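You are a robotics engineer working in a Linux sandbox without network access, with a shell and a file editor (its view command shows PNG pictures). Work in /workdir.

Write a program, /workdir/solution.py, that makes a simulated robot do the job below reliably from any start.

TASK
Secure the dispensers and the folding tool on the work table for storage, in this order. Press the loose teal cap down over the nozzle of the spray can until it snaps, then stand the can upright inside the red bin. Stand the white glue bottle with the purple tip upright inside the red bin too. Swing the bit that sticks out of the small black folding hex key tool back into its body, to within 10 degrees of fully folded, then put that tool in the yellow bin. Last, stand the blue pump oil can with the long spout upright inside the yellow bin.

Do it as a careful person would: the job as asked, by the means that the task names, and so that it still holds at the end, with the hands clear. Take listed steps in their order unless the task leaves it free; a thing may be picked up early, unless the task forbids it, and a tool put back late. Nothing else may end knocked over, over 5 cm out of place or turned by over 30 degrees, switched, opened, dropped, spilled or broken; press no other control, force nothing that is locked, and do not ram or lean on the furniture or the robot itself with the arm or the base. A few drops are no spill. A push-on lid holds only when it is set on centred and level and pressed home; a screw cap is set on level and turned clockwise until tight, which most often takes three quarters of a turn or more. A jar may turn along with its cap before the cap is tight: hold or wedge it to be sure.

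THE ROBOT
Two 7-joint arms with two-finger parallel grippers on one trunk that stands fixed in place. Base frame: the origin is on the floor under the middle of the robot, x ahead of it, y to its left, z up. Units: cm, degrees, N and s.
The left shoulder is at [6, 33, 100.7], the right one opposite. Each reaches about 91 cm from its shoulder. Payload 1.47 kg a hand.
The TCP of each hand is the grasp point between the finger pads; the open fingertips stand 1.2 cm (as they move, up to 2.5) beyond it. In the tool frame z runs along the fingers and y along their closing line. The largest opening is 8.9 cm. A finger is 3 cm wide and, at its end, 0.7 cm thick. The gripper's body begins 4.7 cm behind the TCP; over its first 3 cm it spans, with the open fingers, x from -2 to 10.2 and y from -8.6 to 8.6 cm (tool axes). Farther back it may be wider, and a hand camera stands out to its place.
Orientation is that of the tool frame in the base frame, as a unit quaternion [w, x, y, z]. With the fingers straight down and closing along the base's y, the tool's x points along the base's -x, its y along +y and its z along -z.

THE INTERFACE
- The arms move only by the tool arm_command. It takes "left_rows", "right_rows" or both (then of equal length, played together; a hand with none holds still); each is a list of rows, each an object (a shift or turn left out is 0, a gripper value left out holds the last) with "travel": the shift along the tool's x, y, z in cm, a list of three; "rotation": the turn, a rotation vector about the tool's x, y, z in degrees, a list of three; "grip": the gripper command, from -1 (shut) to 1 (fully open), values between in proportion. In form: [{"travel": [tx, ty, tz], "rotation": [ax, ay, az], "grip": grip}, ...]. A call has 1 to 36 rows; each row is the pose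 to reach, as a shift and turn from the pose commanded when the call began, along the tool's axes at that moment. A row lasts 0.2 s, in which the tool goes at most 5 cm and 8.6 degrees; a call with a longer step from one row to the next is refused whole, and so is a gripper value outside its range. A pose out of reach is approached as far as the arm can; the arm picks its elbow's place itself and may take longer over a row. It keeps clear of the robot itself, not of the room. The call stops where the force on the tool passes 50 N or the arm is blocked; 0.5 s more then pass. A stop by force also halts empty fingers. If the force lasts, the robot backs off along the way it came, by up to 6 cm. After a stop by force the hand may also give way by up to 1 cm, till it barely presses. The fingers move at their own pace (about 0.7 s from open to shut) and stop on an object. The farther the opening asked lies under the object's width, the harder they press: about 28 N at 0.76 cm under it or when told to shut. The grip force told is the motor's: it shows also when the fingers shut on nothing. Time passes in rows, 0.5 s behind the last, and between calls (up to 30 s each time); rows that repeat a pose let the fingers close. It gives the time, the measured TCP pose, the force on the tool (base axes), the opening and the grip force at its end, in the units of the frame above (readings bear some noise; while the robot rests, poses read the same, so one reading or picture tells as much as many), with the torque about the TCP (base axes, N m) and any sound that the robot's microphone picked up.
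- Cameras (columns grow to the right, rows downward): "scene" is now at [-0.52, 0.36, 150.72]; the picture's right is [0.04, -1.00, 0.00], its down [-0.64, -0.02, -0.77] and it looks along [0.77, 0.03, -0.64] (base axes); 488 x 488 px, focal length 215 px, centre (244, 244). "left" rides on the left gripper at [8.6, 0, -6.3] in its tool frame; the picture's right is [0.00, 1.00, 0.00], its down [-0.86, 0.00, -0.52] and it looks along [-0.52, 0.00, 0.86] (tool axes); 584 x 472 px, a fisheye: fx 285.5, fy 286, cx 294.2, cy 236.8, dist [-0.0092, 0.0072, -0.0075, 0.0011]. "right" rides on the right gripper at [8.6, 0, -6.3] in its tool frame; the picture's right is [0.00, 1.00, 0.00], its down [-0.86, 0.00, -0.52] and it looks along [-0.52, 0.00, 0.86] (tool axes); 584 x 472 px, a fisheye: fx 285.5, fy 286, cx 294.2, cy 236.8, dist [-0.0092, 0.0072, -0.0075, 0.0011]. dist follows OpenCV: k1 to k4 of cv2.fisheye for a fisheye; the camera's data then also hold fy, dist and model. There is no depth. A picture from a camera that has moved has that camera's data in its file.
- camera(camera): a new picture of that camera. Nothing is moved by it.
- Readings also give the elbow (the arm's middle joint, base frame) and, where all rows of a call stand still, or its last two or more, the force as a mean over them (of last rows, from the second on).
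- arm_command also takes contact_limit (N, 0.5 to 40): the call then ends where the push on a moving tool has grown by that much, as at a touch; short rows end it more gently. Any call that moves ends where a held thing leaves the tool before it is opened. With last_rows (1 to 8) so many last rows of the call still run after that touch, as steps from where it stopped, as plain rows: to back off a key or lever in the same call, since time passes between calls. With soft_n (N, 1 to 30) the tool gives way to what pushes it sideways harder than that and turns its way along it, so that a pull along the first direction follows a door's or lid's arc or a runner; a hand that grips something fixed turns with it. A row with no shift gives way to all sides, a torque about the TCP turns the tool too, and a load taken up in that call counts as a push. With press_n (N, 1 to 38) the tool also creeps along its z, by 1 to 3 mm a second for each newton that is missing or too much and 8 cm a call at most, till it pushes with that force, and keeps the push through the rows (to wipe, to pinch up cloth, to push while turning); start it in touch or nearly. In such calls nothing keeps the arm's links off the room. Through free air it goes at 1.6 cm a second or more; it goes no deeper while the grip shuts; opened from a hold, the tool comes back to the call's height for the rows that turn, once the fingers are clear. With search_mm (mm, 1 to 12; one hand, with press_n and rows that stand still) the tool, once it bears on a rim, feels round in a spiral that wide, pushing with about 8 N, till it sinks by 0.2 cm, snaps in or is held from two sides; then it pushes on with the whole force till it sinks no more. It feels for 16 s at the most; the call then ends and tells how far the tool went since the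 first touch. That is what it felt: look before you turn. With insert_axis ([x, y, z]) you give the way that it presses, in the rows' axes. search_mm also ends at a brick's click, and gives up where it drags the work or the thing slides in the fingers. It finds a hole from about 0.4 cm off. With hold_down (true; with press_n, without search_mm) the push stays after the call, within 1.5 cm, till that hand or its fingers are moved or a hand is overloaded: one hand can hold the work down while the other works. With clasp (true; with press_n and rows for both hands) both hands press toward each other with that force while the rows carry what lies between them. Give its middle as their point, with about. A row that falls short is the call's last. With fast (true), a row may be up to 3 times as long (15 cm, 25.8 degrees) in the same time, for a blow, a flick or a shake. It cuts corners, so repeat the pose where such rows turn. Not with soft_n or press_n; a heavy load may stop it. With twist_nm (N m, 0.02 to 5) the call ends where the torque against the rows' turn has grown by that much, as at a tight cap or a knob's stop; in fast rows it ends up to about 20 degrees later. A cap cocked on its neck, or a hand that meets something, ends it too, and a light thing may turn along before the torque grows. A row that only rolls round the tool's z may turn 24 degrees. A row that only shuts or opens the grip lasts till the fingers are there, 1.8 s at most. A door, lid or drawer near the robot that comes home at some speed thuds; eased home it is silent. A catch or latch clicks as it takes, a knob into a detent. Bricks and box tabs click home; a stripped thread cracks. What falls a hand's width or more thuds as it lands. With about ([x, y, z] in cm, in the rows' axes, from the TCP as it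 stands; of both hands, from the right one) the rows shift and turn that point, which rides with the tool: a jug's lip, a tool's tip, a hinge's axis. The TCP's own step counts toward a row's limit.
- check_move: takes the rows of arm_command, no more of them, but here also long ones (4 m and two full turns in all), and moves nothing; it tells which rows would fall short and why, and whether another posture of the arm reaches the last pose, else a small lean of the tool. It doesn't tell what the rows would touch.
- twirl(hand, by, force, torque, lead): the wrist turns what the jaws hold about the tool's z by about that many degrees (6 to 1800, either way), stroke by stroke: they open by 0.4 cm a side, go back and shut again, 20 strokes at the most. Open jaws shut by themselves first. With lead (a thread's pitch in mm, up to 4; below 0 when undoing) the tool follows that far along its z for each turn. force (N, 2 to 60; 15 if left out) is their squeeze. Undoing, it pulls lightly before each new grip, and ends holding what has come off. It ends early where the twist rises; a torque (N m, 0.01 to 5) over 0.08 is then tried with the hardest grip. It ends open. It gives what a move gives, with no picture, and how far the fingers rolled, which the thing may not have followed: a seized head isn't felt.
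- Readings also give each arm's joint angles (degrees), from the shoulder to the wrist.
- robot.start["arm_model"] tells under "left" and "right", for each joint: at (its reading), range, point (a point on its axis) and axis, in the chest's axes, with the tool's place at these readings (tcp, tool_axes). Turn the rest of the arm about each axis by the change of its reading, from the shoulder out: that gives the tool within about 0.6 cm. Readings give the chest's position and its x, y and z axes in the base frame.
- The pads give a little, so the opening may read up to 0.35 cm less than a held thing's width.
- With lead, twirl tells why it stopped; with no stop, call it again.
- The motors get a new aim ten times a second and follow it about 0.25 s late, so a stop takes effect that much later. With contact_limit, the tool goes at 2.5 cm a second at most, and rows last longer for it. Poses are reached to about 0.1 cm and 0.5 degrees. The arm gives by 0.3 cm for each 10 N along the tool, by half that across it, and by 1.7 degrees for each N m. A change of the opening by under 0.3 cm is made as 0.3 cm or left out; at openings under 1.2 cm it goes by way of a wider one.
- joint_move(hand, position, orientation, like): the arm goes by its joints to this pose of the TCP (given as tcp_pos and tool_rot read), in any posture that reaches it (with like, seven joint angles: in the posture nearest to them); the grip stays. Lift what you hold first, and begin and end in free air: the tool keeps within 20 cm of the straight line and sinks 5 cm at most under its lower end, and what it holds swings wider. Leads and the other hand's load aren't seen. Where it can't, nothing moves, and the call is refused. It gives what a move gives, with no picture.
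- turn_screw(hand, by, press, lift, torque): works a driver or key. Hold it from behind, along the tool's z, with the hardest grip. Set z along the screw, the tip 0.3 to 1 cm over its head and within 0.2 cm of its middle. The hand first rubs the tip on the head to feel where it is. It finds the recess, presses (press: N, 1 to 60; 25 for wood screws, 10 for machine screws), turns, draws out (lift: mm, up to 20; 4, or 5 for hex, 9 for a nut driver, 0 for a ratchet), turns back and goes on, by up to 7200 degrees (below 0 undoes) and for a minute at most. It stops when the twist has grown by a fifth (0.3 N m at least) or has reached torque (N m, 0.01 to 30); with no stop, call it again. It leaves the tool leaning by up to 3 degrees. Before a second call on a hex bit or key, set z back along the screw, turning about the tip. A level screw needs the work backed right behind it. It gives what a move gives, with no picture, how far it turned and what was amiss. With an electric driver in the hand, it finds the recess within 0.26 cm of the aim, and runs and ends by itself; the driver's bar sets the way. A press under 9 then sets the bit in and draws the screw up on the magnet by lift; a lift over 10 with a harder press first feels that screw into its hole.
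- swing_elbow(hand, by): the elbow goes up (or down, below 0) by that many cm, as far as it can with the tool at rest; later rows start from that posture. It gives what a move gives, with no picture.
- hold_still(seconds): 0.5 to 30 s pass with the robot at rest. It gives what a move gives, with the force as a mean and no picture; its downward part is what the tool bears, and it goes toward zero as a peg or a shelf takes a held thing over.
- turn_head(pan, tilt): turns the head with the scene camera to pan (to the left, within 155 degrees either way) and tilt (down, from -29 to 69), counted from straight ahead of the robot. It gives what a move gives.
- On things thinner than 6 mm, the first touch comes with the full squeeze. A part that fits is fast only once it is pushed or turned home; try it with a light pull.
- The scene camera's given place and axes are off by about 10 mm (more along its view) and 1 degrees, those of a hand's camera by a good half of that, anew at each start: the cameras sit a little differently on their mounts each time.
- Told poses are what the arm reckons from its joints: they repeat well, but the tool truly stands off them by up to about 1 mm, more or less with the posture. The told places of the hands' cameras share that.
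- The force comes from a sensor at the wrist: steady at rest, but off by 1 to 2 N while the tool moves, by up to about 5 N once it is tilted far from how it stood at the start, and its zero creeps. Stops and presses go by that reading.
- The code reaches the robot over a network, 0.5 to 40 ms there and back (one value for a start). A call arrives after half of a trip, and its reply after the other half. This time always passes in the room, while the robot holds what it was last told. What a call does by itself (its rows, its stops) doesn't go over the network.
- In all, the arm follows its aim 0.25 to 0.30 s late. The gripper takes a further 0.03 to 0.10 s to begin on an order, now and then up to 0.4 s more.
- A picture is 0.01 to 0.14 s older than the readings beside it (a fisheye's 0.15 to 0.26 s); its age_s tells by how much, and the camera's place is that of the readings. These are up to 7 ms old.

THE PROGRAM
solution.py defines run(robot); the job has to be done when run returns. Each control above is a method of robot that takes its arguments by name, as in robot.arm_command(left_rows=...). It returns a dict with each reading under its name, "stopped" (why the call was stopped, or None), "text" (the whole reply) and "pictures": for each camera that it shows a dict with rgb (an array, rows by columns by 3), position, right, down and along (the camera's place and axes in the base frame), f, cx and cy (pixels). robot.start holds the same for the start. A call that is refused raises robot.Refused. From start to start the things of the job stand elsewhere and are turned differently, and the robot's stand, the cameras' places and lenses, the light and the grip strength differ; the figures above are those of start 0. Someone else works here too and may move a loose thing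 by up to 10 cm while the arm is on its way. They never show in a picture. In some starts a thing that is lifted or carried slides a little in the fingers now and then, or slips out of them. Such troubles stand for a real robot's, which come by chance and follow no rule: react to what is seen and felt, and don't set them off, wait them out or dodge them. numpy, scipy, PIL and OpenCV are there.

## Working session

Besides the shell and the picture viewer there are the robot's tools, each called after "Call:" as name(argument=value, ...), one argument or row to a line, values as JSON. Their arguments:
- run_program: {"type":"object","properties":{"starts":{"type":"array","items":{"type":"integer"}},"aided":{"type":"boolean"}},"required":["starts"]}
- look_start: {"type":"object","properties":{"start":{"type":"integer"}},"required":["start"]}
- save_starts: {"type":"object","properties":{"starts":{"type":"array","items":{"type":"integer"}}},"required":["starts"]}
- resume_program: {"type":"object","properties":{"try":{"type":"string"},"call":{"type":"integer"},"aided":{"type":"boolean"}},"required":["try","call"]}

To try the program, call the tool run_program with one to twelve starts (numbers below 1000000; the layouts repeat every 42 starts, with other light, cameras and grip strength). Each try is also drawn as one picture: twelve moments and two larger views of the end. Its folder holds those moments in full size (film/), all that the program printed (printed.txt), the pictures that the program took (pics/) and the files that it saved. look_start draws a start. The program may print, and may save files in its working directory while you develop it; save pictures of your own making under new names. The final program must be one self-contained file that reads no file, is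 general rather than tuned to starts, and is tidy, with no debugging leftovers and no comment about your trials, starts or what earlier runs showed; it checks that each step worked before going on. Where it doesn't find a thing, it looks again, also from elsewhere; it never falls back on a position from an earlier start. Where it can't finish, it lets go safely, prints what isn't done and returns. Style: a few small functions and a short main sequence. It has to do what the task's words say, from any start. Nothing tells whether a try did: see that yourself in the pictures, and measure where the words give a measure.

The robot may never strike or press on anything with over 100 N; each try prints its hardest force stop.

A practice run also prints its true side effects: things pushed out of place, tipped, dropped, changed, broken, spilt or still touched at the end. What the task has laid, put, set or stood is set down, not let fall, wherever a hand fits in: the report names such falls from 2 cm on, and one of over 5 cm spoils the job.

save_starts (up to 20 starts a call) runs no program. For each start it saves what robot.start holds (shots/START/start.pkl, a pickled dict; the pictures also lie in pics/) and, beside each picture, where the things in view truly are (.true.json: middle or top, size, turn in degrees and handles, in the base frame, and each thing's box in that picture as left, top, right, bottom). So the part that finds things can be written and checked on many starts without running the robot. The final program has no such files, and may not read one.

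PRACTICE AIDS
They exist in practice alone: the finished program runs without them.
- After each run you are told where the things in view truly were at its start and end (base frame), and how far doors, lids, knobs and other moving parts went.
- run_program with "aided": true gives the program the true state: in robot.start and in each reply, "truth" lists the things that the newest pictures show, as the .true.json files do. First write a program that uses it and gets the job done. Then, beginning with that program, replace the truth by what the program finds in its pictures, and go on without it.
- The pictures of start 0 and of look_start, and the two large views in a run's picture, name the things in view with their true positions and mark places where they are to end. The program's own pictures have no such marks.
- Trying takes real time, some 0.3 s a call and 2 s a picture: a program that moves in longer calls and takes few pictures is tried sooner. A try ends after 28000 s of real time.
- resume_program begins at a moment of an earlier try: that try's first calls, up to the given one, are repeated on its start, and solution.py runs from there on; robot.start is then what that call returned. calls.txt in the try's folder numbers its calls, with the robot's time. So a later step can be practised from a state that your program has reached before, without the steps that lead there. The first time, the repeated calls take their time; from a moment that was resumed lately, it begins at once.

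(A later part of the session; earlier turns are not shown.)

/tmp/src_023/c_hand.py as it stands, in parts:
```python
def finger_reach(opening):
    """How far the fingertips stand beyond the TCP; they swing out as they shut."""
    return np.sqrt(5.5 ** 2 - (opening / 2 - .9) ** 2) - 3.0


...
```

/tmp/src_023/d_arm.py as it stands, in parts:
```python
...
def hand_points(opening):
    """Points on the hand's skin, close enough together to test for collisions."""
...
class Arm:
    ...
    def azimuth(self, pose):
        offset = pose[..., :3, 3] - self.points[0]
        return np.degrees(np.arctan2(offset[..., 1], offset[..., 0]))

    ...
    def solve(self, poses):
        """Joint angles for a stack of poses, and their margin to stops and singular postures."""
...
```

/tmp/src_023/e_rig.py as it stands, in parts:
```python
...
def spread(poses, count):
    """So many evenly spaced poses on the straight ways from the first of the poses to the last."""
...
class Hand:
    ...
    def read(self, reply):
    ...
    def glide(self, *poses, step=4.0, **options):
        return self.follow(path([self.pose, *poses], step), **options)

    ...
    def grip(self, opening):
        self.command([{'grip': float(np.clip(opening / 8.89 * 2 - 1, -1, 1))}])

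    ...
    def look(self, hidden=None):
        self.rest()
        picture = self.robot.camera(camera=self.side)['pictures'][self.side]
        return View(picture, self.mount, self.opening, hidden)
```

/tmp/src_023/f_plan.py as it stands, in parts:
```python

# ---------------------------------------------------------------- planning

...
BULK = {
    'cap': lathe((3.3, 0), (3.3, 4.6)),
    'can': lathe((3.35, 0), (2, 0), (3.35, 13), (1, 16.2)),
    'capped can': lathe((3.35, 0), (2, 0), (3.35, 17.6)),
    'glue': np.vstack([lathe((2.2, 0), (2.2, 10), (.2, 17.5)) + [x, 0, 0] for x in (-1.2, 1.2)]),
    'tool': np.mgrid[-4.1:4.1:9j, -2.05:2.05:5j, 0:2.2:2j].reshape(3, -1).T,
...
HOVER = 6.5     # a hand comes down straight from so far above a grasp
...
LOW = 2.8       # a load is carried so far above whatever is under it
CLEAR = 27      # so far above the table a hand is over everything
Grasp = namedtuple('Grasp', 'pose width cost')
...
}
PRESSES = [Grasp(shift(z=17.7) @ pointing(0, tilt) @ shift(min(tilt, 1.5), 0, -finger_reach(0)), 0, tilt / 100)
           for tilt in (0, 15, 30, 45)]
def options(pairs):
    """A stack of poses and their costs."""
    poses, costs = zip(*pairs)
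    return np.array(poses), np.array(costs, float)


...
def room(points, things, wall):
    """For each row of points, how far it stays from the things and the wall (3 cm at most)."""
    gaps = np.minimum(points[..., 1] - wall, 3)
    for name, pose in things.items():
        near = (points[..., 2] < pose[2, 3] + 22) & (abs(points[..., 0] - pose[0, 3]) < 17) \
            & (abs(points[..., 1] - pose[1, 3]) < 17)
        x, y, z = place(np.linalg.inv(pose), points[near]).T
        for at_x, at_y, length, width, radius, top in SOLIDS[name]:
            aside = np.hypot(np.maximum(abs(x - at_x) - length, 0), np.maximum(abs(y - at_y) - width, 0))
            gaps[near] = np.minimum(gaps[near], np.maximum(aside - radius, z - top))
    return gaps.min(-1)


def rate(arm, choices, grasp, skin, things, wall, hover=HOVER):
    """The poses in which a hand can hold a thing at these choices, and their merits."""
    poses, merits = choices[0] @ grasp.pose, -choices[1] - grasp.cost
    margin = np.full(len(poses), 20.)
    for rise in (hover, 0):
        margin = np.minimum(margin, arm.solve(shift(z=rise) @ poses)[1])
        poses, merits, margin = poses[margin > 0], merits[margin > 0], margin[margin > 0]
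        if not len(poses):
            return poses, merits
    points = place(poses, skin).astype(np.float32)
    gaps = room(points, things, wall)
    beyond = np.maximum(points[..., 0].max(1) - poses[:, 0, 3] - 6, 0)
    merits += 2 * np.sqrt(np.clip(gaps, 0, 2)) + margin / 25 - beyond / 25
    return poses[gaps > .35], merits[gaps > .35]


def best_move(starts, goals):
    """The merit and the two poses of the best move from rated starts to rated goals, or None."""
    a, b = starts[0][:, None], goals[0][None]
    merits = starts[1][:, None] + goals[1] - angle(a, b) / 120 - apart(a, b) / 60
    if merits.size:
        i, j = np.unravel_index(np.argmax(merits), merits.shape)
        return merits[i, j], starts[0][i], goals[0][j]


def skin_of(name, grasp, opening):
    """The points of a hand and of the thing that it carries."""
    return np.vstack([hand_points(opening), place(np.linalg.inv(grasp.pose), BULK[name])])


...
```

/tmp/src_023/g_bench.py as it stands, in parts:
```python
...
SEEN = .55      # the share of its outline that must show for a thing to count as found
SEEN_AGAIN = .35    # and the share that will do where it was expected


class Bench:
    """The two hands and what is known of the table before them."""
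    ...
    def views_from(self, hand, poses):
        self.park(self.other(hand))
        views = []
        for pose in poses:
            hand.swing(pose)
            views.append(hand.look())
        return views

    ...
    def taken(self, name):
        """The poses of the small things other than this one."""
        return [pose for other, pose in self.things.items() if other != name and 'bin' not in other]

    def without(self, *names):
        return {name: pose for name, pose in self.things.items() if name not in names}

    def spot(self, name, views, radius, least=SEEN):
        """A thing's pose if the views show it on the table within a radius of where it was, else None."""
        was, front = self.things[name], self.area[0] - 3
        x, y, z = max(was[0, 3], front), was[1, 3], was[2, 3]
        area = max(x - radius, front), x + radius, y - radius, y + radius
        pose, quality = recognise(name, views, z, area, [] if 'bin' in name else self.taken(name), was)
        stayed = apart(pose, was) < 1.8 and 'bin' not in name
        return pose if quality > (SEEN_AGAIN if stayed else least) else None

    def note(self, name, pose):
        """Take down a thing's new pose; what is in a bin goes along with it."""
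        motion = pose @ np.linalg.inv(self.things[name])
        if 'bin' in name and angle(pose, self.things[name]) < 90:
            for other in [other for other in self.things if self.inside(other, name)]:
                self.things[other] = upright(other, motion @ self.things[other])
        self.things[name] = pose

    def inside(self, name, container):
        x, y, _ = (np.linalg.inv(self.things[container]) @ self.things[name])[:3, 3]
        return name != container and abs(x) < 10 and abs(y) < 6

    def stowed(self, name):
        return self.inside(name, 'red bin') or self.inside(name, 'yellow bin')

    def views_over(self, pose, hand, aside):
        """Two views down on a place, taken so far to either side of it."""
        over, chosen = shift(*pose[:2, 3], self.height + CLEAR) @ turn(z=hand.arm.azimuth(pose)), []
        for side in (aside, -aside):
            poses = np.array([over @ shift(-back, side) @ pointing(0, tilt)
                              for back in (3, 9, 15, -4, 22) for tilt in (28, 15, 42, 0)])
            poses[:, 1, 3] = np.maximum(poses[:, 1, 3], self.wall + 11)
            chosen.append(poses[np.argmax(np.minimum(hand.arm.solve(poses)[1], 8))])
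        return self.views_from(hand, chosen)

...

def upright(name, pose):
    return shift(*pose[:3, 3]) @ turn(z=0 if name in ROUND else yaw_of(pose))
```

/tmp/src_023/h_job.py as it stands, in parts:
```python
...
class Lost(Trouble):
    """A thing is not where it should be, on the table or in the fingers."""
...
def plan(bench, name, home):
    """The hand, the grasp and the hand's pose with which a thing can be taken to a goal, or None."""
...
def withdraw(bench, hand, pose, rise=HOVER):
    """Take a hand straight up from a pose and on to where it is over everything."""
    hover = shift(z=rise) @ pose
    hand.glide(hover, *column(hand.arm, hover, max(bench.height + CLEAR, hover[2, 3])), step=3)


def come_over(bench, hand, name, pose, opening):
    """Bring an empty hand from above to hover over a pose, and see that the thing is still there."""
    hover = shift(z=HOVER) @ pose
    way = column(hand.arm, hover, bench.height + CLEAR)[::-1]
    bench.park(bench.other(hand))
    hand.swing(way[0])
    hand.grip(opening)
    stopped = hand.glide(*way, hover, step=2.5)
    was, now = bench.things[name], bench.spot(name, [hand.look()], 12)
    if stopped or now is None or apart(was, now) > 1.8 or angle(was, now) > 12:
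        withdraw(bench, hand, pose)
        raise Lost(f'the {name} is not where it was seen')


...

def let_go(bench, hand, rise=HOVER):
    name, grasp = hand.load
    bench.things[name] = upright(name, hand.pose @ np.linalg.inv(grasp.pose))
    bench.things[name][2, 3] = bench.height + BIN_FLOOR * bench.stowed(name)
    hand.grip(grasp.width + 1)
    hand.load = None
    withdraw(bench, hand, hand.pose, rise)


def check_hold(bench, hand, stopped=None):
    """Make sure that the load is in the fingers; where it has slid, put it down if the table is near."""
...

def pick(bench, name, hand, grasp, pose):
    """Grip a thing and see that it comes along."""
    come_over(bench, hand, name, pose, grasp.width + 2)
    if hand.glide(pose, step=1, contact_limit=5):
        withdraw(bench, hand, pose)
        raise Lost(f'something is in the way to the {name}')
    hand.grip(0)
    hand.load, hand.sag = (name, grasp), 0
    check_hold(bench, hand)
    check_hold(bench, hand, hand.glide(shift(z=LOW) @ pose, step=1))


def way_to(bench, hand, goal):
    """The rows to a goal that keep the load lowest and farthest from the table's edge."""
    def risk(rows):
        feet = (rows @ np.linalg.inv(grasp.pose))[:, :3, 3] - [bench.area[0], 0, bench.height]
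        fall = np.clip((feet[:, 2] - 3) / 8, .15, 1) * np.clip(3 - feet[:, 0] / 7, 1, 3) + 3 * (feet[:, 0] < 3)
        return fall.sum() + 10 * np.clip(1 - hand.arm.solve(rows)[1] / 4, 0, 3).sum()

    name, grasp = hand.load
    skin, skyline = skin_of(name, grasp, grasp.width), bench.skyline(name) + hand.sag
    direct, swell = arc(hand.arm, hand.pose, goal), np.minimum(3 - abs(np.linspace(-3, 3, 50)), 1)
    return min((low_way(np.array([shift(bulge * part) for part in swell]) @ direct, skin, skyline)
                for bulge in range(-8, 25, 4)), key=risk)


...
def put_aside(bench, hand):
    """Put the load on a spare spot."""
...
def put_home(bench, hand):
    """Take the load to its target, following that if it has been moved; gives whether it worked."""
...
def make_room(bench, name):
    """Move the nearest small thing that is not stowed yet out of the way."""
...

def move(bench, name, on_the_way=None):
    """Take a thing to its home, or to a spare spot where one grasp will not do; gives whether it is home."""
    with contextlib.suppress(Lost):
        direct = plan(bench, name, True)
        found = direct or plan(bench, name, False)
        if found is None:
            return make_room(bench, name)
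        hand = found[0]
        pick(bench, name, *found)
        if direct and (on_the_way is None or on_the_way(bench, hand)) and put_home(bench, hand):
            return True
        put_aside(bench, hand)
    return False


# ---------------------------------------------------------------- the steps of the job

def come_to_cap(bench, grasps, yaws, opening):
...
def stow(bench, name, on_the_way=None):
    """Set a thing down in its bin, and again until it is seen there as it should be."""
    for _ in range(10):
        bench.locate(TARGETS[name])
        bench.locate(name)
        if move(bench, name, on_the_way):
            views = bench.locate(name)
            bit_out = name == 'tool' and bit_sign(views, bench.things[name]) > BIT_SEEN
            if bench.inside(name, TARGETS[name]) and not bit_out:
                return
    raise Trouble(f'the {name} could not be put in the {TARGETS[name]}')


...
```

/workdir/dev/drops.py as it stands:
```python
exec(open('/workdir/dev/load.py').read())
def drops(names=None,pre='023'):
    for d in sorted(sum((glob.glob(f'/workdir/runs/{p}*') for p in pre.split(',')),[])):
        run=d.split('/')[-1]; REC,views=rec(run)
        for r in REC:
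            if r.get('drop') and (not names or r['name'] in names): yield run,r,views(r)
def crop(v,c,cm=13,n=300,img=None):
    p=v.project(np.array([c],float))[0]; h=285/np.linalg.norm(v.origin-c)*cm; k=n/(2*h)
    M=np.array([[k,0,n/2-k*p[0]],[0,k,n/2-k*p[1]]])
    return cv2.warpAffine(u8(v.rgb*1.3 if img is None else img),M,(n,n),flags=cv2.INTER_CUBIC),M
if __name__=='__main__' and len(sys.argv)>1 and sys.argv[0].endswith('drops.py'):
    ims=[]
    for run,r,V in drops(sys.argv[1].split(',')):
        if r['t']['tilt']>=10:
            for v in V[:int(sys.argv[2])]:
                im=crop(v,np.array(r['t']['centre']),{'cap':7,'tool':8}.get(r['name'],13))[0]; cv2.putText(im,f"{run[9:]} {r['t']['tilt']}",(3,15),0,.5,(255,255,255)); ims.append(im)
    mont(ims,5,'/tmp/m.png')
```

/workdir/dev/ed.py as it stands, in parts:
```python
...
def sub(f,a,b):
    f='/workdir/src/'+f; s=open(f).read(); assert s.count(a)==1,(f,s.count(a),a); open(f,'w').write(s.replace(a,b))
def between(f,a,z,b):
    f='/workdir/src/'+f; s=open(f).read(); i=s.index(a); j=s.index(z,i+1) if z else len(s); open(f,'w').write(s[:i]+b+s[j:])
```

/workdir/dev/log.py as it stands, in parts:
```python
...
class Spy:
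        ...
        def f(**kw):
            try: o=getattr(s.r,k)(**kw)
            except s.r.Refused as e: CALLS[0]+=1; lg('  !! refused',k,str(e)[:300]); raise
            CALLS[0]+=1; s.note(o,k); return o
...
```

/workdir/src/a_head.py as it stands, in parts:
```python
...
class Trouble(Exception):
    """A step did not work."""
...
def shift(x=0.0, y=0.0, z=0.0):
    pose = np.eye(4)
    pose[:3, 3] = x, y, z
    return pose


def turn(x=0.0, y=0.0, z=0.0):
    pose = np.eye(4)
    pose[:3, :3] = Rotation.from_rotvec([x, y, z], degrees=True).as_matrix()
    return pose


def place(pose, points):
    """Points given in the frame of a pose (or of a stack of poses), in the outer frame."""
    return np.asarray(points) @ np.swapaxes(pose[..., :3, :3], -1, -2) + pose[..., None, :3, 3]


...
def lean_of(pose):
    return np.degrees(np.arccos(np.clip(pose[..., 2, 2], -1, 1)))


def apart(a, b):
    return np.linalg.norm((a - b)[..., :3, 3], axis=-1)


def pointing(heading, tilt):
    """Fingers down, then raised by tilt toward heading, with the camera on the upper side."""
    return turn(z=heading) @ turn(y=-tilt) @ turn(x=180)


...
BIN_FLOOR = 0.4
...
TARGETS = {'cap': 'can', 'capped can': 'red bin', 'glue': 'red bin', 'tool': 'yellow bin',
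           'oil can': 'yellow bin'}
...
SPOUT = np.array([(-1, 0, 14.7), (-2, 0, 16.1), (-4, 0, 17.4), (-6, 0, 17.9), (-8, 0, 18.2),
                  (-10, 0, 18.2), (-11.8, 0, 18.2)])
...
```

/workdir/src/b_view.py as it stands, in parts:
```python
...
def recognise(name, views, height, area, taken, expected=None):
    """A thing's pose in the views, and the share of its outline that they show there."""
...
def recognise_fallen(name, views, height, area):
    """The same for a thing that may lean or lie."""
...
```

View /tmp/m.png

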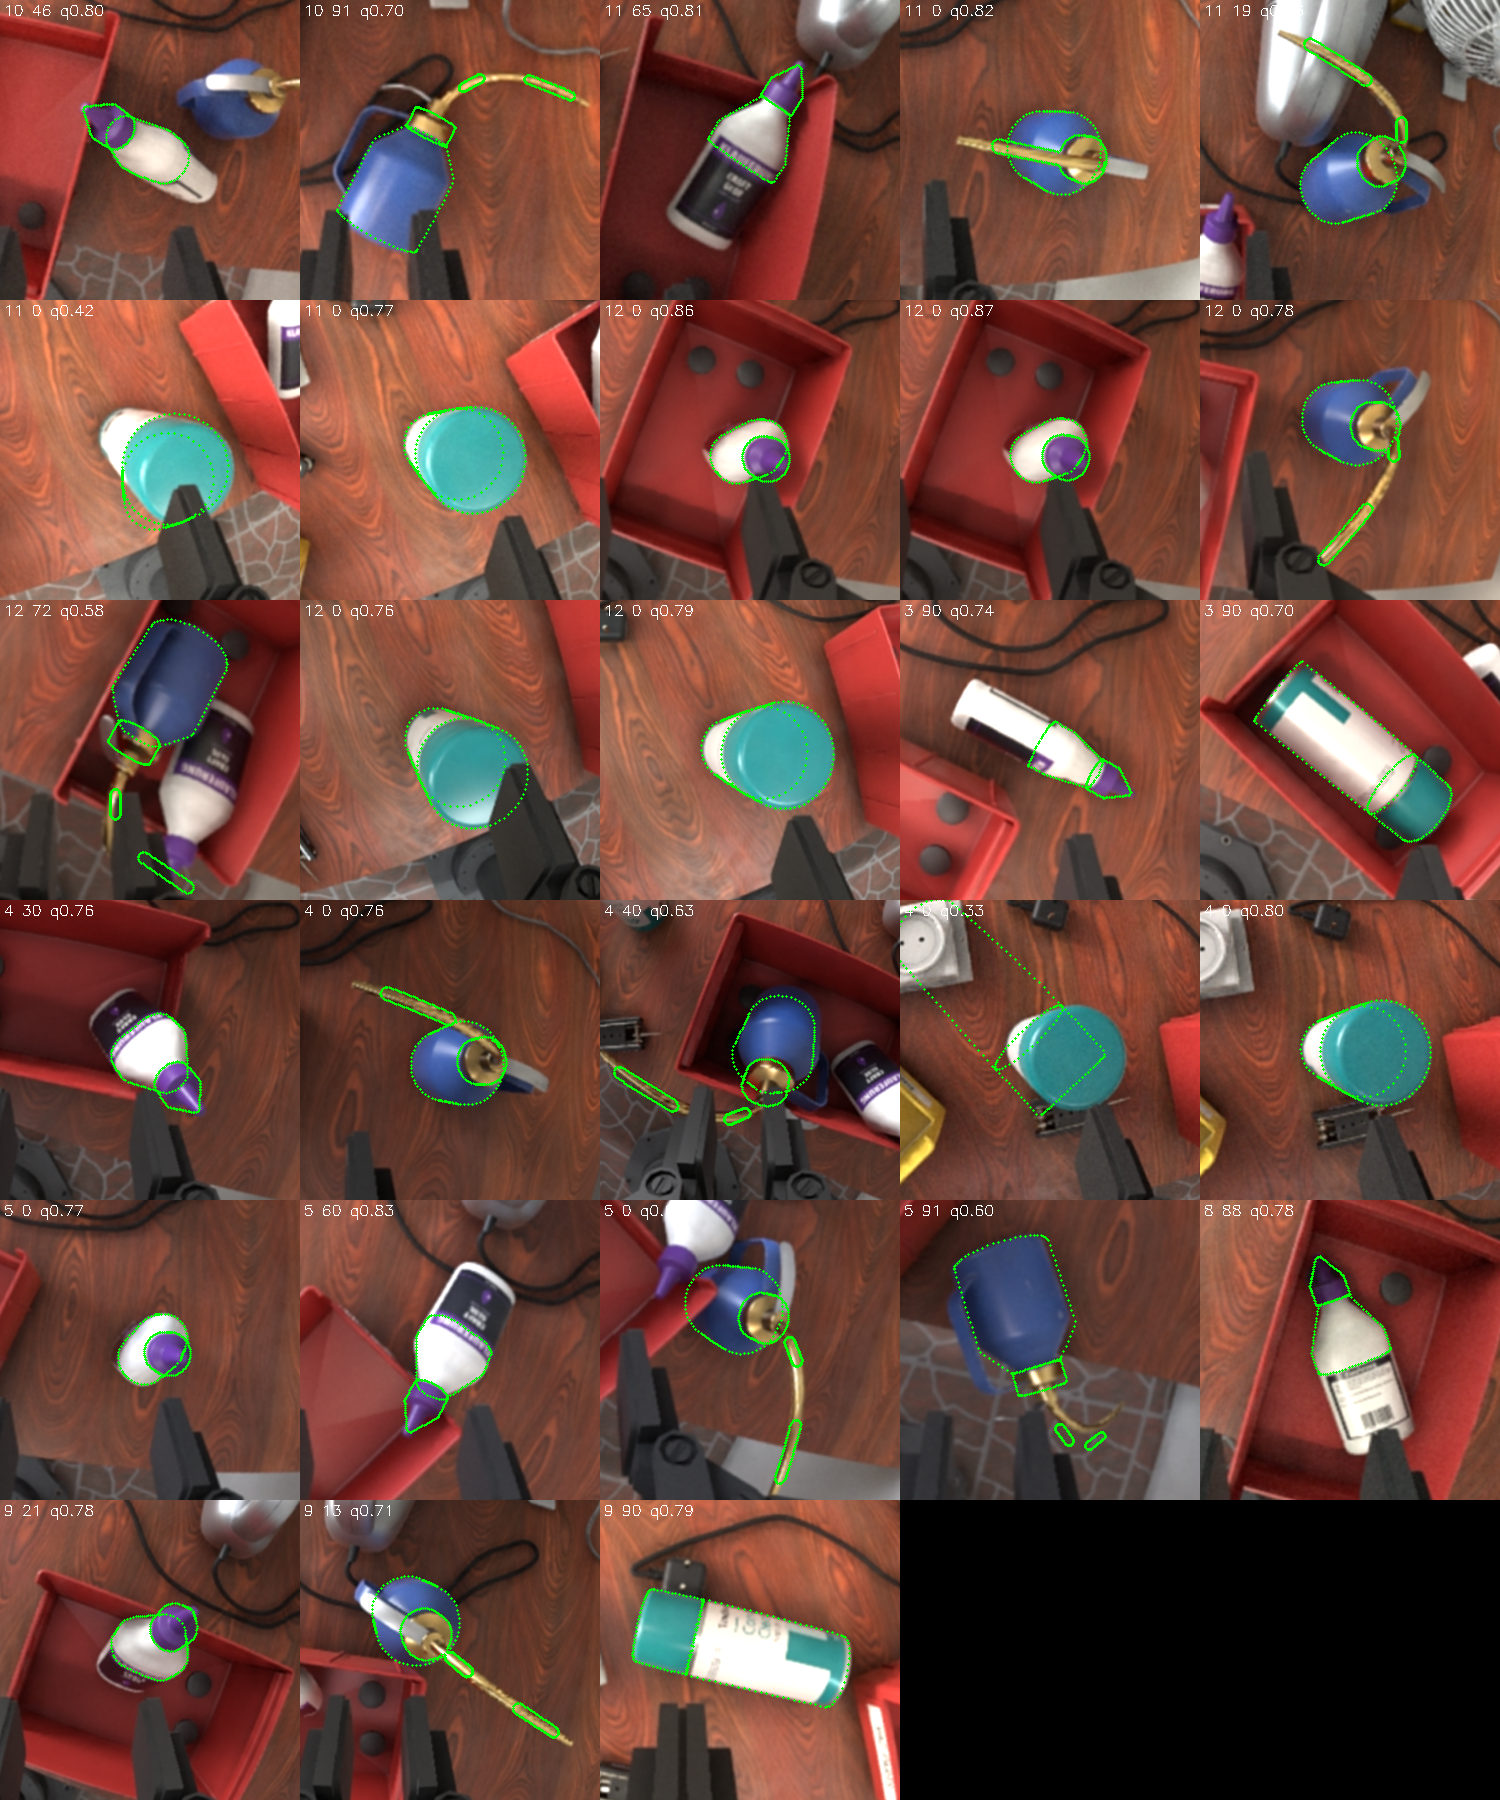

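```bash
cd /workdir; cat > /tmp/e.py <<'E'
exec(open('/workdir/dev/ed.py').read())
# ---- bench
sub('g_bench.py','''SEEN_AGAIN = .35    # and the share that will do where it was expected
''','''SEEN_AGAIN = .35    # and the share that will do where it was expected
FALLEN = 11     # a thing that leans by more does not stand
''')
between('g_bench.py','    def spot(self','    def note(self','''    def spot(self, name, views, radius, least=SEEN):
        """A thing's pose if the views show it on the table within a radius of where it was, else None."""
        was, front = upright(name, self.things[name]), self.area[0] - 3
        was[2, 3] = self.floor(name)
        x, y = max(was[0, 3], front), was[1, 3]
        area = max(x - radius, front), x + radius, y - radius, y + radius
        pose, quality = recognise(name, views, was[2, 3], area, [] if 'bin' in name else self.taken(name), was)
        if name in NECKS and len(views) > 1 and quality < .8:
            fallen, better = recognise_fallen(name, views, self.height, area)
            if better > max(quality + .04, least - .1) and lean_of(fallen) > FALLEN:
                return fallen
        stayed = apart(pose, self.things[name]) < 1.8 and 'bin' not in name
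        return pose if quality > (SEEN_AGAIN if stayed else least) else None

''')
between('g_bench.py','    def views_over(self','def upright(','''    def floor(self, name):
        return self.height + BIN_FLOOR * self.stowed(name)

    def views_over(self, name, aside):
        """Two views down on a thing, taken so far to either side of it."""
        middle = place(self.things[name], [(0, 0, 8 * (name in NECKS))])[0]
        hand, chosen = self.hands[int(middle[1] < -2)], []
        over = shift(*middle[:2], self.height + CLEAR) @ turn(z=hand.arm.azimuth(shift(*middle)))
        for side in (aside, -aside):
            poses = np.array([over @ shift(-aside - back, side) @ pointing(0, tilt)
                              for back in (-3, 3, 9, -10, 16) for tilt in (28, 15, 42, 0)])
            poses[:, 1, 3] = np.maximum(poses[:, 1, 3], self.wall + 11)
            chosen.append(poses[np.argmax(np.minimum(hand.arm.solve(poses)[1], 8))])
        return self.views_from(hand, chosen)

    def look_at(self, name):
        """Find a thing near where it was, from more sides unless it plainly stands; gives the views."""
        views = []
        for aside in 6.5, 11:
            views += self.views_over(name, aside)
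            if (pose := self.spot(name, views, 2.3 * aside)) is not None:
                self.note(name, pose)
                if lean_of(pose) < FALLEN or len(views) > 2:
                    return views

    def locate(self, name):
        """Find a thing anew, if need be anywhere on the table; gives the views of it."""
        if views := self.look_at(name):
            return views
        pose = self.spot(name, sum(map(self.overview, self.hands), []), 70, SEEN - .15)
        if pose is not None:
            self.note(name, pose)
            if views := self.look_at(name):
                return views
        raise Trouble(f'the {name} cannot be found')


''')
# ---- planning
sub('f_plan.py','''PRESSES = [''','''# Where a fallen thing is gripped to stand it up: a frame on its axis, and its width there.
NECKS = {'cap': (shift(z=2.3), 6.2), 'capped can': (shift(z=13), 6.6), 'glue': (shift(z=13.9), 3),
         'oil can': (shift(*SPOUT[0]) @ turn(y=-30), .9)}
PRESSES = [''')
sub('f_plan.py','np.maximum(aside - radius, z - top))','np.maximum(aside - radius, abs(z - top / 2) - top / 2))')
between('f_plan.py','def rate(arm','def best_move(','''def merits_of(arm, poses, skin, things, wall, rises):
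    """How well a hand fits at each pose and is at ease so far above it; -inf where it is not."""
    margin, merits = np.full(len(poses), 20.), np.full(len(poses), -np.inf)
    for rise in rises:
        margin[margin > 0] = np.minimum(margin[margin > 0], arm.solve(shift(z=rise) @ poses[margin > 0])[1])
        if not (margin > 0).any():
            return merits
    points = place(poses[margin > 0], skin).astype(np.float32)
    gaps = room(points, things, wall)
    beyond = np.maximum(points[..., 0].max(1) - poses[margin > 0, 0, 3] - 6, 0)
    merits[margin > 0] = np.where(gaps > .35, 2 * np.sqrt(np.clip(gaps, 0, 2)) - beyond / 25, -np.inf)
    return merits + margin / 25


def rate(arm, choices, grasp, skin, things, wall, hover=HOVER):
    """The poses in which a hand can hold a thing at these choices, and their merits."""
    poses = choices[0] @ grasp.pose
    merits = merits_of(arm, poses, skin, things, wall, (hover, 0)) - choices[1] - grasp.cost
    return poses[merits > -np.inf], merits[merits > -np.inf]


''')
sub('f_plan.py','''def skin_of(name''','''def neck_grasps(name, pose):
    """Grasps of a fallen thing from above and toward its foot, with the fingers closing on a level line."""
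    neck, width = pose @ NECKS[name][0], NECKS[name][1]
    level = shift(*neck[:3, 3]) @ turn(z=np.degrees(np.arctan2(neck[1, 2], neck[0, 2])))
    hands = [level @ pointing(heading, tilt) @ shift(z=1.2 - finger_reach(width))
             for heading in (0, 180) for tilt in range(-45, 46, 15)]
    return [Grasp(np.linalg.inv(pose) @ hand, width, 0) for hand in hands if hand[:3, 2] @ neck[:3, 2] < .1]


def rightings(name, pose, floor):
    """Ways on which a fallen thing comes upright with its foot just over the floor, and their costs."""
    lean = lean_of(pose)
    frame = shift(*pose[:3, 3]) @ turn(z=np.degrees(np.arctan2(pose[1, 2], pose[0, 2])))
    for slide, side, yaw, rest in itertools.product((-2, 0, 3, 7), (-2, 0, 2), range(-90, 91, 30), (0, 9)):
        goal = frame @ shift(slide, side) @ turn(z=yaw) @ turn(y=rest - lean) @ np.linalg.inv(frame) @ pose
        way = spread(np.array([pose, goal]), 7)
        way[1:, 2, 3] += floor + .6 - place(way[1:], BULK[name])[..., 2].min(1)
        yield way, np.hypot(slide, side) / 15 + abs(yaw) / 150 + rest / 12


def skin_of(name''')
# ---- job
sub('h_job.py','''    was, now = bench.things[name], bench.spot(name, [hand.look()], 12)
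''','''    was = bench.things[name]
    now = was if lean_of(was) > FALLEN else bench.spot(name, [hand.look()], 12)
''')
sub('h_job.py','''def let_go(bench, hand, rise=HOVER):
    name, grasp = hand.load
    bench.things[name] = upright(name, hand.pose @ np.linalg.inv(grasp.pose))
    bench.things[name][2, 3] = bench.height + BIN_FLOOR * bench.stowed(name)
    hand.grip(grasp.width + 1)
    hand.load = None
    withdraw(bench, hand, hand.pose, rise)
''','''def let_go(bench, hand, rise=HOVER, back=0):
    """Open the fingers, draw them back along themselves if asked to, and go up."""
    name, grasp = hand.load
    bench.things[name] = upright(name, hand.pose @ np.linalg.inv(grasp.pose))
    bench.things[name][2, 3] = bench.floor(name)
    hand.grip(max(hand.opening, grasp.width) + 1)
    hand.load = None
    if back:
        hand.glide(hand.pose @ shift(z=-back), step=1.5)
    withdraw(bench, hand, hand.pose, rise)
''')
between('h_job.py','def pick(bench','def way_to(','''def grab(bench, name, hand, grasp, pose):
    """Come down round a thing and shut the fingers."""
    come_over(bench, hand, name, pose, grasp.width + 2)
    if hand.glide(pose, step=1, contact_limit=5):
        withdraw(bench, hand, pose)
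        raise Lost(f'something is in the way to the {name}')
    hand.grip(0)
    hand.load, hand.sag = (name, grasp), 0


def pick(bench, name, hand, grasp, pose):
    """Grip a thing and see that it comes along."""
    grab(bench, name, hand, grasp, pose)
    check_hold(bench, hand)
    check_hold(bench, hand, hand.glide(shift(z=LOW) @ pose, step=1))


def plan_righting(bench, name):
    """The hand, the grasp and the hand's way with which a fallen thing is best stood up."""
    pose, around, plans = bench.things[name], bench.without(name), []
    ways, costs = options(rightings(name, pose, bench.floor(name)))
    gaps = room(place(ways[:, 2:], BULK[name]), around, bench.wall)
    costs += 2 * np.maximum(1.5 - gaps, 0).mean(1) + np.maximum(bench.area[0] + 9 - ways[:, -1, 0, 3], 0) / 3
    ways, costs = (x[np.argsort(costs + 9 * (gaps[:, -1] < .3))[:60]] for x in (ways, costs))
    for hand, grasp in itertools.product(bench.hands, neck_grasps(name, pose)):
        skin, poses = hand_points(grasp.width + 1.5), ways @ grasp.pose
        start = merits_of(hand.arm, poses[:1, 0], skin, around, bench.wall, (HOVER, 0))[0]
        if start > -np.inf:
            merits = merits_of(hand.arm, poses[:, 2::2].reshape(-1, 4, 4), skin, around, bench.wall, (0,))
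            merits = start + merits.reshape(len(ways), -1).min(1) - costs + poses[:, -1, :3, 2] @ [0, 0, -2]
            merits[place(poses[:, ::3], skin)[..., 2].min((1, 2)) < bench.height + .2] = -np.inf
            plans += [(merit, hand, grasp, way) for merit, way in zip(merits, poses) if merit > -np.inf]
    if not plans:
        raise Trouble(f'no hand can stand the {name} up')
    return max(plans, key=lambda found: found[0])[1:]


def stand_up(bench, name):
    """Take a fallen thing by its neck, turn it upright where it is and let go once it rests."""
    hand, grasp, way = plan_righting(bench, name)
    grab(bench, name, hand, grasp, way[0])
    if hand.opening > .5 and not hand.glide(*way[1:], step=2, contact_limit=20):
        hand.rest()
        hand.glide(shift(z=-4) @ hand.pose, step=.3, contact_limit=3)
    let_go(bench, hand, back=4)


''')
between('h_job.py','def move(bench','# ------','''def move(bench, name, on_the_way=None):
    """Take a thing to its home, or do what has to come before that; gives whether it is home."""
    with contextlib.suppress(Lost):
        lean = lean_of(bench.things[name])
        direct = lean < 25 and plan(bench, name, True)
        found = direct or lean < 25 and plan(bench, name, False)
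        if not found:
            return stand_up(bench, name) if lean > FALLEN else make_room(bench, name)
        hand = found[0]
        pick(bench, name, *found)
        if direct and (on_the_way is None or on_the_way(bench, hand)) and put_home(bench, hand):
            return True
        put_aside(bench, hand)
    return False


''')
sub('h_job.py','''            if bench.inside(name, TARGETS[name]) and not bit_out:''','''            if bench.inside(name, TARGETS[name]) and lean_of(bench.things[name]) < FALLEN and not bit_out:''')
E
python /tmp/e.py; cat > dev/t_up.py <<'E'
exec(open('/workdir/dev/drops.py').read().split("if __name__")[0])
class R: pass
for run,r,V in drops(sys.argv[1].split(','),*sys.argv[2:3]):
    t=r['t']; n=r['name']; c=np.array(t['centre']); H=r['height']
    if t['tilt']<10 or c[2]-H>12: continue
    rb=R(); rb.start=pickle.load(open(f'/workdir/shots/{int(run[9:])%42}/start.pkl','rb')); b=Bench(rb)
    b.things=dict(r['things']); b.height=H; b.area=(r['front'],r['front']+55,-50,70); b.wall=-57
    b.things[n]=recognise_fallen(n,V,H,(c[0]-17,c[0]+13,c[1]-12,c[1]+18))[0]; t0=time.time()
    try:
        h,g,w=plan_righting(b,n); f=w@np.linalg.inv(g.pose)
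        print(run[4:],n,t['tilt'],'bin' if b.stowed(n) else '',h.side,'hand tilt',(180-lean_of(w[[0,-1]])).round(),'rest',lean_of(f[-1]).round(),'foot',f[0,:3,3],f[-1,:3,3],'m',h.arm.solve(w)[1].min().round(),'gap',room(place(w,hand_points(g.width+1.5)),b.without(n),b.wall).min().round(1),f'{time.time()-t0:.0f}s')
    except Trouble as e: print(run[4:],n,t['tilt'],'bin' if b.stowed(n) else '',e,b.things[n][:3,3],b.things[n][:3,2])
E
python dev/t_up.py "glue,oil can,capped can,cap"
```

```text
start10 glue 46  no hand can stand the glue up [ 64.   -27.39  73.98] [0.25 0.72 0.65]
start10 oil can 91  no hand can stand the oil can up [ 77.82 -31.31  76.53] [ 0.85 -0.52 -0.07]
start11 glue 65 bin no hand can stand the glue up [ 60.92 -12.08  74.56] [ 0.92 -0.09  0.39]
start11 oil can 19  right hand tilt [30. 42.] rest 0.0 foot [ 78.8  -24.73  72.73] [ 78.8  -24.73  72.28] m 28.0 gap 3.0 0s
start12 oil can 72 bin no hand can stand the oil can up [ 66.93 -11.62  75.61] [-0.97  0.16  0.2 ]
start3 glue 90  right hand tilt [30. 57.] rest 0.0 foot [ 71.8  -16.1   73.88] [ 71.8  -16.1   72.18] m 30.0 gap 1.1 0s
start3 capped can 90 bin no hand can stand the capped can up [61.16 -0.84 74.82] [-0.24 -0.97  0.02]
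start4 glue 30 bin no hand can stand the glue up [65.85 -9.97 73.17] [-0.36 -0.38  0.85]
start4 oil can 40 bin left hand tilt [15. 28.] rest 0.0 foot [64.33  0.16 74.41] [66.51 -1.64 72.63] m 19.0 gap 0.9 1s
start5 glue 60  right hand tilt [15. 39.] rest 9.0 foot [ 77.06 -15.25  73.6 ] [ 79.53 -13.87  72.42] m 22.0 gap 0.0 1s
start5 oil can 91  right hand tilt [30. 56.] rest 0.0 foot [ 56.95 -17.32  75.9 ] [ 59.67 -18.07  72.07] m 6.0 gap 2.4 0s
start8 glue 88 bin no hand can stand the glue up [ 60.07 -17.35  73.7 ] [0.78 0.63 0.08]
start8 cap 90  no hand can stand the cap up [84.34 14.38 74.75] [-0.31 -0.95 -0.02]
start9 glue 21 bin right hand tilt [ 0. 21.] rest 0.0 foot [60.97 -8.59 72.73] [58.97 -8.67 72.56] m 16.0 gap 0.4 0s
start9 oil can 13  right hand tilt [30. 19.] rest 0.0 foot [ 72.2  -19.82  72.12] [ 73.99 -18.92  72.16] m 27.0 gap 0.9 1s
start9 capped can 90  no hand can stand the capped can up [68.02  4.57 75.04] [ 0.51  0.86 -0.02]
```

```bash
cd /workdir; cat >> dev/t_up.py <<'E'
    else: continue
    pose=b.things[n]; ways,costs=options(rightings(n,pose,b.floor(n))); around=b.without(n)
    for h in b.hands:
        L=[]
        for g in neck_grasps(n,pose):
            P=ways@g.pose; sk=hand_points(g.width+1.5); m0=min(h.arm.solve(P[:1,0])[1][0],h.arm.solve(shift(z=HOVER)@P[:1,0])[1][0]); g0=room(place(P[:1,0],sk),around,b.wall)[0]; z0=place(P[0,0],sk)[:,2].min()-H
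            if m0>0:
                m=h.arm.solve(P[:,2::2].reshape(-1,4,4))[1].reshape(len(P),-1).min(1); gp=room(place(P[m>0][:,2::2],sk),around,b.wall).min(1) if (m>0).any() else [-9]
                L.append(f"[t{180-lean_of(P[0,0]):.0f}>{180-lean_of(P[0,-1]):.0f} m{m0:.0f} g{g0:.1f} z{z0:.1f} | m{m.max():.0f} g{max(gp):.1f}]")
        print('    ',h.side,*L)
E
python dev/t_up.py "glue,oil can,capped can,cap" | grep -A2 'no hand'
```

```text
start10 glue 46  no hand can stand the glue up [ 64.   -27.39  73.98] [0.25 0.72 0.65]
     left
     right [t15>35 m29 g0.0 z9.8 | m52 g2.1] [t0>50 m47 g0.0 z10.2 | m47 g1.8] [t15>65 m36 g0.0 z9.8 | m44 g1.3] [t30>80 m32 g0.0 z9.6 | m41 g1.2] [t45>95 m36 g0.0 z9.4 | m37 g1.2] [t45>95 m36 g0.0 z9.4 | m42 g1.2] [t30>80 m32 g0.0 z9.6 | m48 g1.2] [t15>65 m36 g0.0 z9.8 | m46 g1.3] [t0>50 m47 g0.0 z10.2 | m47 g1.8] [t15>35 m29 g0.0 z9.8 | m55 g2.1]
start10 oil can 91  no hand can stand the oil can up [ 77.82 -31.31  76.53] [ 0.85 -0.52 -0.07]
     left
     right
start11 glue 65 bin no hand can stand the glue up [ 60.92 -12.08  74.56] [ 0.92 -0.09  0.39]
     left
     right [t0>67 m12 g0.0 z7.3 | m43 g1.6] [t15>82 m30 g0.0 z6.9 | m32 g0.9] [t15>82 m20 g0.0 z6.9 | m32 g0.1] [t0>67 m12 g0.0 z7.3 | m43 g1.0]
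--
start12 oil can 72 bin no hand can stand the oil can up [ 66.93 -11.62  75.61] [-0.97  0.16  0.2 ]
     left [t45>39 m24 g0.0 z5.8 | m14 g1.8] [t30>51 m24 g0.0 z5.9 | m19 g1.9] [t15>65 m24 g0.0 z6.2 | m19 g1.8] [t0>78 m24 g0.0 z6.5 | m20 g1.7] [t15>92 m24 g0.0 z6.2 | m17 g0.5] [t15>92 m24 g0.0 z6.2 | m15 g0.4] [t0>78 m24 g0.0 z6.5 | m20 g1.7] [t15>65 m24 g0.0 z6.2 | m19 g1.8] [t30>51 m24 g0.0 z5.9 | m19 g1.9] [t45>39 m24 g0.0 z5.8 | m29 g1.8]
     right [t15>65 m8 g0.0 z6.2 | m9 g0.0] [t0>78 m4 g0.0 z6.5 | m5 g-0.3] [t15>92 m1 g0.0 z6.2 | m5 g-1.0] [t30>106 m0 g0.0 z5.9 | m8 g-1.2] [t30>106 m41 g0.0 z5.9 | m22 g-1.3] [t15>92 m55 g0.0 z6.2 | m41 g-0.9] [t0>78 m32 g0.0 z6.5 | m49 g-0.6] [t15>65 m8 g0.0 z6.2 | m38 g-0.2]
--
start3 capped can 90 bin no hand can stand the capped can up [61.16 -0.84 74.82] [-0.24 -0.97  0.02]
     left [t0>89 m17 g0.0 z2.8 | m23 g0.5] [t0>89 m17 g0.0 z2.8 | m23 g0.5]
     right [t45>44 m30 g0.0 z1.4 | m26 g0.9] [t30>59 m21 g0.0 z2.1 | m31 g0.9] [t15>74 m19 g0.0 z2.4 | m37 g0.4] [t0>89 m29 g0.0 z2.8 | m32 g0.2] [t0>89 m29 g0.0 z2.8 | m34 g0.0] [t15>74 m19 g0.0 z2.4 | m40 g0.2] [t30>59 m21 g0.0 z2.1 | m31 g0.9] [t45>44 m30 g0.0 z1.9 | m26 g0.9]
start4 glue 30 bin no hand can stand the glue up [65.85 -9.97 73.17] [-0.36 -0.38  0.85]
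     left
     right [t45>14 m12 g0.0 z11.6 | m34 g1.2] [t30>1 m10 g0.0 z11.7 | m30 g1.1] [t15>16 m24 g0.0 z12.0 | m39 g1.1] [t0>31 m21 g0.0 z12.3 | m44 g1.3] [t15>46 m16 g0.0 z12.0 | m37 g1.3] [t15>46 m42 g0.0 z12.0 | m48 g1.3] [t0>31 m44 g0.0 z12.3 | m56 g1.3] [t15>16 m24 g0.0 z12.0 | m40 g1.1] [t30>1 m10 g0.0 z11.7 | m30 g1.1] [t45>14 m12 g0.0 z11.6 | m34 g1.2]
--
start8 glue 88 bin no hand can stand the glue up [ 60.07 -17.35  73.7 ] [0.78 0.63 0.08]
     left
     right [t0>86 m27 g0.0 z2.1 | m35 g0.8] [t0>86 m10 g0.0 z2.1 | m35 g0.1]
start8 cap 90  no hand can stand the cap up [84.34 14.38 74.75] [-0.31 -0.95 -0.02]
     left
     right
--
start9 capped can 90  no hand can stand the capped can up [68.02  4.57 75.04] [ 0.51  0.86 -0.02]
     left [t0>91 m17 g3.0 z2.4 | m31 g0.0] [t0>91 m17 g3.0 z2.4 | m31 g0.0]
     right
```

```bash
cd /workdir; cat > /tmp/e.py <<'E'
exec(open('/workdir/dev/ed.py').read())
between('f_plan.py','# Where a fallen thing is gripped','PRESSES = [','''# Where a fallen thing is gripped to stand it up: its width there, and frames on its axis.
NECKS = {'cap': (6.2, [shift(z=2.3)]),
         'capped can': (6.6, [shift(z=13), shift(z=15)]),
         'glue': (3, [shift(z=13.9), shift(z=14.7)]),
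         'oil can': (.9, [shift(*SPOUT[0]) @ turn(y=-30), shift(*SPOUT[1]) @ turn(y=-45)])}
''')
between('f_plan.py','def neck_grasps(','def skin_of(','''def leaning(pose):
    """An upright frame at a pose whose x points to where the pose's z leans."""
    return shift(*pose[:3, 3]) @ turn(z=np.degrees(np.arctan2(pose[1, 2], pose[0, 2])))


def neck_grasps(name, pose):
    """Grasps of a fallen thing from above and toward its foot, closing on a level line; and their necks."""
    width, necks = NECKS[name]
    for (rank, neck), past, tilt, roll in itertools.product(enumerate(necks), (1.2, .5), range(-45, 46, 15), (0, 180)):
        hand = leaning(pose @ neck) @ pointing(0, tilt) @ turn(z=roll) @ shift(z=past - finger_reach(width))
        if hand[:3, 2] @ (pose @ neck)[:3, 2] < .1:
            yield Grasp(np.linalg.inv(pose) @ hand, width, rank + 2 * (1.2 - past)), neck


def rightings(name, pose, floor):
    """Ways on which a fallen thing comes upright with its foot just over the floor, and their costs."""
    frame = leaning(pose)
    for slide, side, yaw, rest in itertools.product((-2, 0, 3, 7), (-2, 0, 2), range(-90, 91, 30), (0, 9)):
        goal = frame @ shift(slide, side) @ turn(z=yaw) @ turn(y=rest - lean_of(pose)) @ np.linalg.inv(frame) @ pose
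        way = spread(np.array([pose, goal]), 7)[[0, 1, 2, 3, 3, 4, 5, 6]]
        way[1:, 2, 3] += floor + .5 - place(way[1:], BULK[name])[..., 2].min(1)
        yield way, np.hypot(slide, side) / 15 + abs(yaw) / 150 + rest / 12


def ratcheted(ways, grasp, neck, lag):
    """The hand's poses on these ways if it turns back by lag round the neck while the thing rests half up."""
    pivot, sign = shift(*(np.linalg.inv(grasp.pose) @ neck)[:3, 3]), ways[0, 0] @ grasp.pose
    sign = np.sign(sign[:3, 1] @ leaning(ways[0, 0] @ neck)[:3, 1])
    poses = ways @ grasp.pose
    poses[:, 4:] = poses[:, 4:] @ pivot @ turn(y=sign * lag) @ np.linalg.inv(pivot)
    return poses


''')
between('h_job.py','def plan_righting(','def stand_up(','''def plan_righting(bench, name):
    """The hand, the grasp and the hand's way with which a fallen thing is best stood up."""
    pose, around, starts, plans = bench.things[name], bench.without(name), [], []
    ways, costs = options(rightings(name, pose, bench.floor(name)))
    gaps = room(place(ways[:, 2:], BULK[name]), around, bench.wall)
    costs += 2 * np.maximum(1.5 - gaps, 0).mean(1) + np.maximum(bench.area[0] + 9 - ways[:, -1, 0, 3], 0) / 3
    ways, costs = (x[np.argsort(costs + 9 * (gaps[:, -1] < .3))[:50]] for x in (ways, costs))
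    for hand, (grasp, neck) in itertools.product(bench.hands, neck_grasps(name, pose)):
        skin, start = hand_points(grasp.width + 1.5), (pose @ grasp.pose)[None]
        merit = merits_of(hand.arm, start, skin, around, bench.wall, (HOVER, 0))[0] - grasp.cost
        if merit > -np.inf and place(start, skin)[..., 2].min() > bench.height + .2:
            starts.append((merit, hand, grasp, neck, skin))
    for merit, hand, grasp, neck, skin in sorted(starts, key=lambda found: -found[0])[:24]:
        for lag in 0, lean_of(pose) / 2:
            poses = ratcheted(ways, grasp, neck, lag)
            merits = merits_of(hand.arm, poses[:, [2, 3, 4, 7]].reshape(-1, 4, 4), skin, around, bench.wall, (0,))
            merits = merit + merits.reshape(len(ways), -1).min(1) - costs - lag / 45 - 2 * poses[:, -1, 2, 2]
            merits[place(poses[:, -1], skin)[..., 2].min(1) < bench.height + .2] = -np.inf
            plans += [(merit, hand, grasp, way) for merit, way in zip(merits, poses) if merit > -np.inf]
    if not plans:
        raise Trouble(f'no hand can stand the {name} up')
    return max(plans, key=lambda found: found[0])[1:]


''')
E
python /tmp/e.py; sed -i 's/for g in neck_grasps(n,pose)/for g,_ in neck_grasps(n,pose)/; s/if m0>0:/if m0>0 and g0>0:/; s/lean_of(w\[\[0,-1\]\])/lean_of(w[[0,3,4,-1]])/; s/,.rest.,lean_of(f\[-1\]).round(),.foot.,f\[0,:3,3\],f\[-1,:3,3\]/,"cost",g.cost/' dev/t_up.py;  python dev/t_up.py "glue,oil can,capped can,cap"
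```

```text
start10 glue 46  no hand can stand the glue up [ 64.   -27.39  73.98] [0.25 0.72 0.65]
     left
     right
start10 oil can 91  no hand can stand the oil can up [ 77.82 -31.31  76.53] [ 0.85 -0.52 -0.07]
     left
     right
start11 glue 65 bin no hand can stand the glue up [ 60.92 -12.08  74.56] [ 0.92 -0.09  0.39]
     left
     right
start11 oil can 19  right hand tilt [30. 36. 36. 42.] cost 0.0 m 28.0 gap 3.0 2s
start12 oil can 72 bin left hand tilt [30. 38. 58. 39.] cost 2.4 m 6.0 gap 0.0 1s
start3 glue 90  right hand tilt [30. 15. 31. 13.] cost 0.0 m 29.0 gap 2.3 2s
start3 capped can 90 bin no hand can stand the capped can up [61.16 -0.84 74.82] [-0.24 -0.97  0.02]
     left
     right
start4 glue 30 bin right hand tilt [ 0. 16.  2. 16.] cost 1.0 m 12.0 gap 0.4 2s
start4 oil can 40 bin right hand tilt [30. 33. 33. 36.] cost 1.0 m 31.0 gap 2.0 3s
start5 glue 60  right hand tilt [15. 17. 17. 39.] cost 0.0 m 22.0 gap 0.0 2s
start5 oil can 91  right hand tilt [30. 16. 16. 56.] cost 0.0 m 6.0 gap 2.4 2s
start8 glue 88 bin no hand can stand the glue up [ 60.07 -17.35  73.7 ] [0.78 0.63 0.08]
     left
     right
start8 cap 90  no hand can stand the cap up [84.34 14.38 74.75] [-0.31 -0.95 -0.02]
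     left
     right
start9 glue 21 bin right hand tilt [ 0. 11. 11. 21.] cost 1.0 m 17.0 gap 1.2 3s
start9 oil can 13  right hand tilt [30. 24. 24. 19.] cost 0.0 m 27.0 gap 0.9 2s
start9 capped can 90  left hand tilt [ 0. 46.  0. 46.] cost 0.0 m 19.0 gap 2.6 1s
```

```bash
cd /workdir; cat > /tmp/e.py <<'E'
exec(open('/workdir/dev/ed.py').read())
between('f_plan.py','# Where a fallen thing is gripped','PRESSES = [','''# Where a fallen thing is gripped to stand it up: frames on its axis, with its width there.
NECKS = {'cap': [(shift(z=2.3), 6.2)],
         'capped can': [(shift(z=13), 6.6), (shift(z=15), 6.4), (shift(z=10), 6.6)],
         'glue': [(shift(z=13.9), 3), (shift(z=14.7), 3), (shift(z=11.5), 4.4), (shift(z=8.5), 6.6)],
         'oil can': [(shift(*SPOUT[0]) @ turn(y=-30), .9), (shift(*SPOUT[1]) @ turn(y=-45), .9)]}
''')
between('f_plan.py','def neck_grasps(','def rightings(','''def neck_grasps(name, pose):
    """Grasps of a fallen thing that close on a level line, with a pose for each stage of its way up.

    Halfway, while the foot bears on the table, the hand may turn back round the neck by lag.
    """
    for (rank, (neck, width)), past, tilt, roll, lag in itertools.product(
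            enumerate(NECKS[name]), (1.2, .5), range(-45, 46, 15), (0, 180), (0, lean_of(pose) / 2)):
        hands = leaning(pose @ neck) @ np.array([pointing(0, tilt - lag * (stage > 3)) for stage in range(8)]) \\
            @ turn(z=roll) @ shift(z=past - finger_reach(width))
        body = hand_points(width)[hand_points(width)[:, 2] < -4.5]
        if room(place(hands[[0, -1]], body), {name: pose}, -200).min() > .2:
            yield Grasp(np.linalg.inv(pose) @ hands, width, rank / 2 + 2 * (1.2 - past) + lag / 45)


''')
between('f_plan.py','def ratcheted(','def skin_of(','')
between('h_job.py','    for hand, (grasp, neck) in','    if not plans:','''    for hand, grasp in itertools.product(bench.hands, neck_grasps(name, pose)):
        skin, start = hand_points(grasp.width + 1.5), pose @ grasp.pose[:1]
        merit = merits_of(hand.arm, start, skin, around, bench.wall, (HOVER, 0))[0] - grasp.cost
        if merit > -np.inf and place(start, skin)[..., 2].min() > bench.height + .2:
            starts.append((merit, hand, grasp, skin))
    for merit, hand, grasp, skin in sorted(starts, key=lambda found: -found[0])[:60]:
        poses = ways @ grasp.pose
        merits = merits_of(hand.arm, poses.reshape(-1, 4, 4), skin, around, bench.wall, (0,))
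        merits = merit + merits.reshape(len(ways), -1).min(1) - costs - 2 * poses[:, -1, 2, 2]
        merits[place(poses[:, -1], skin)[..., 2].min(1) < bench.height + .2] = -np.inf
        plans += [(merit, hand, grasp._replace(pose=grasp.pose[-1]), way)
                  for merit, way in zip(merits, poses) if merit > -np.inf]
''')
E
python /tmp/e.py; sed -i '/else: continue/,$d' dev/t_up.py;  python dev/t_up.py "glue,oil can,capped can,cap"
```

```text
start10 glue 46  no hand can stand the glue up [ 64.   -27.39  73.98] [0.25 0.72 0.65]
start10 oil can 91  no hand can stand the oil can up [ 77.82 -31.31  76.53] [ 0.85 -0.52 -0.07]
start11 glue 65 bin no hand can stand the glue up [ 60.92 -12.08  74.56] [ 0.92 -0.09  0.39]
start11 oil can 19  right hand tilt [30. 36. 36. 42.] cost 0.0 m 28.0 gap 3.0 4s
start12 oil can 72 bin no hand can stand the oil can up [ 66.93 -11.62  75.61] [-0.97  0.16  0.2 ]
start3 glue 90  right hand tilt [30. 15. 31. 13.] cost 0.966128900203603 m 29.0 gap 2.3 9s
start3 capped can 90 bin no hand can stand the capped can up [61.16 -0.84 74.82] [-0.24 -0.97  0.02]
start4 glue 30 bin right hand tilt [15.  2.  2. 16.] cost 1.9 m 6.0 gap 1.0 6s
start4 oil can 40 bin right hand tilt [30. 33. 33. 36.] cost 0.5 m 31.0 gap 2.0 11s
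start5 glue 60  no hand can stand the glue up [ 77.06 -15.25  73.6 ] [-0.86  0.25  0.45]
start5 oil can 91  right hand tilt [ 0. 45.  7. 44.] cost 0.937174715149951 m 15.0 gap 2.5 9s
start8 glue 88 bin no hand can stand the glue up [ 60.07 -17.35  73.7 ] [0.78 0.63 0.08]
start8 cap 90  no hand can stand the cap up [84.34 14.38 74.75] [-0.31 -0.95 -0.02]
start9 glue 21 bin right hand tilt [ 0. 11. 11. 21.] cost 0.5 m 17.0 gap 1.2 10s
start9 oil can 13  right hand tilt [15. 10. 10.  8.] cost 0.5 m 27.0 gap 1.7 8s
start9 capped can 90  left hand tilt [15. 61. 16. 61.] cost 1.0145041738008853 m 21.0 gap 2.0 7s
```

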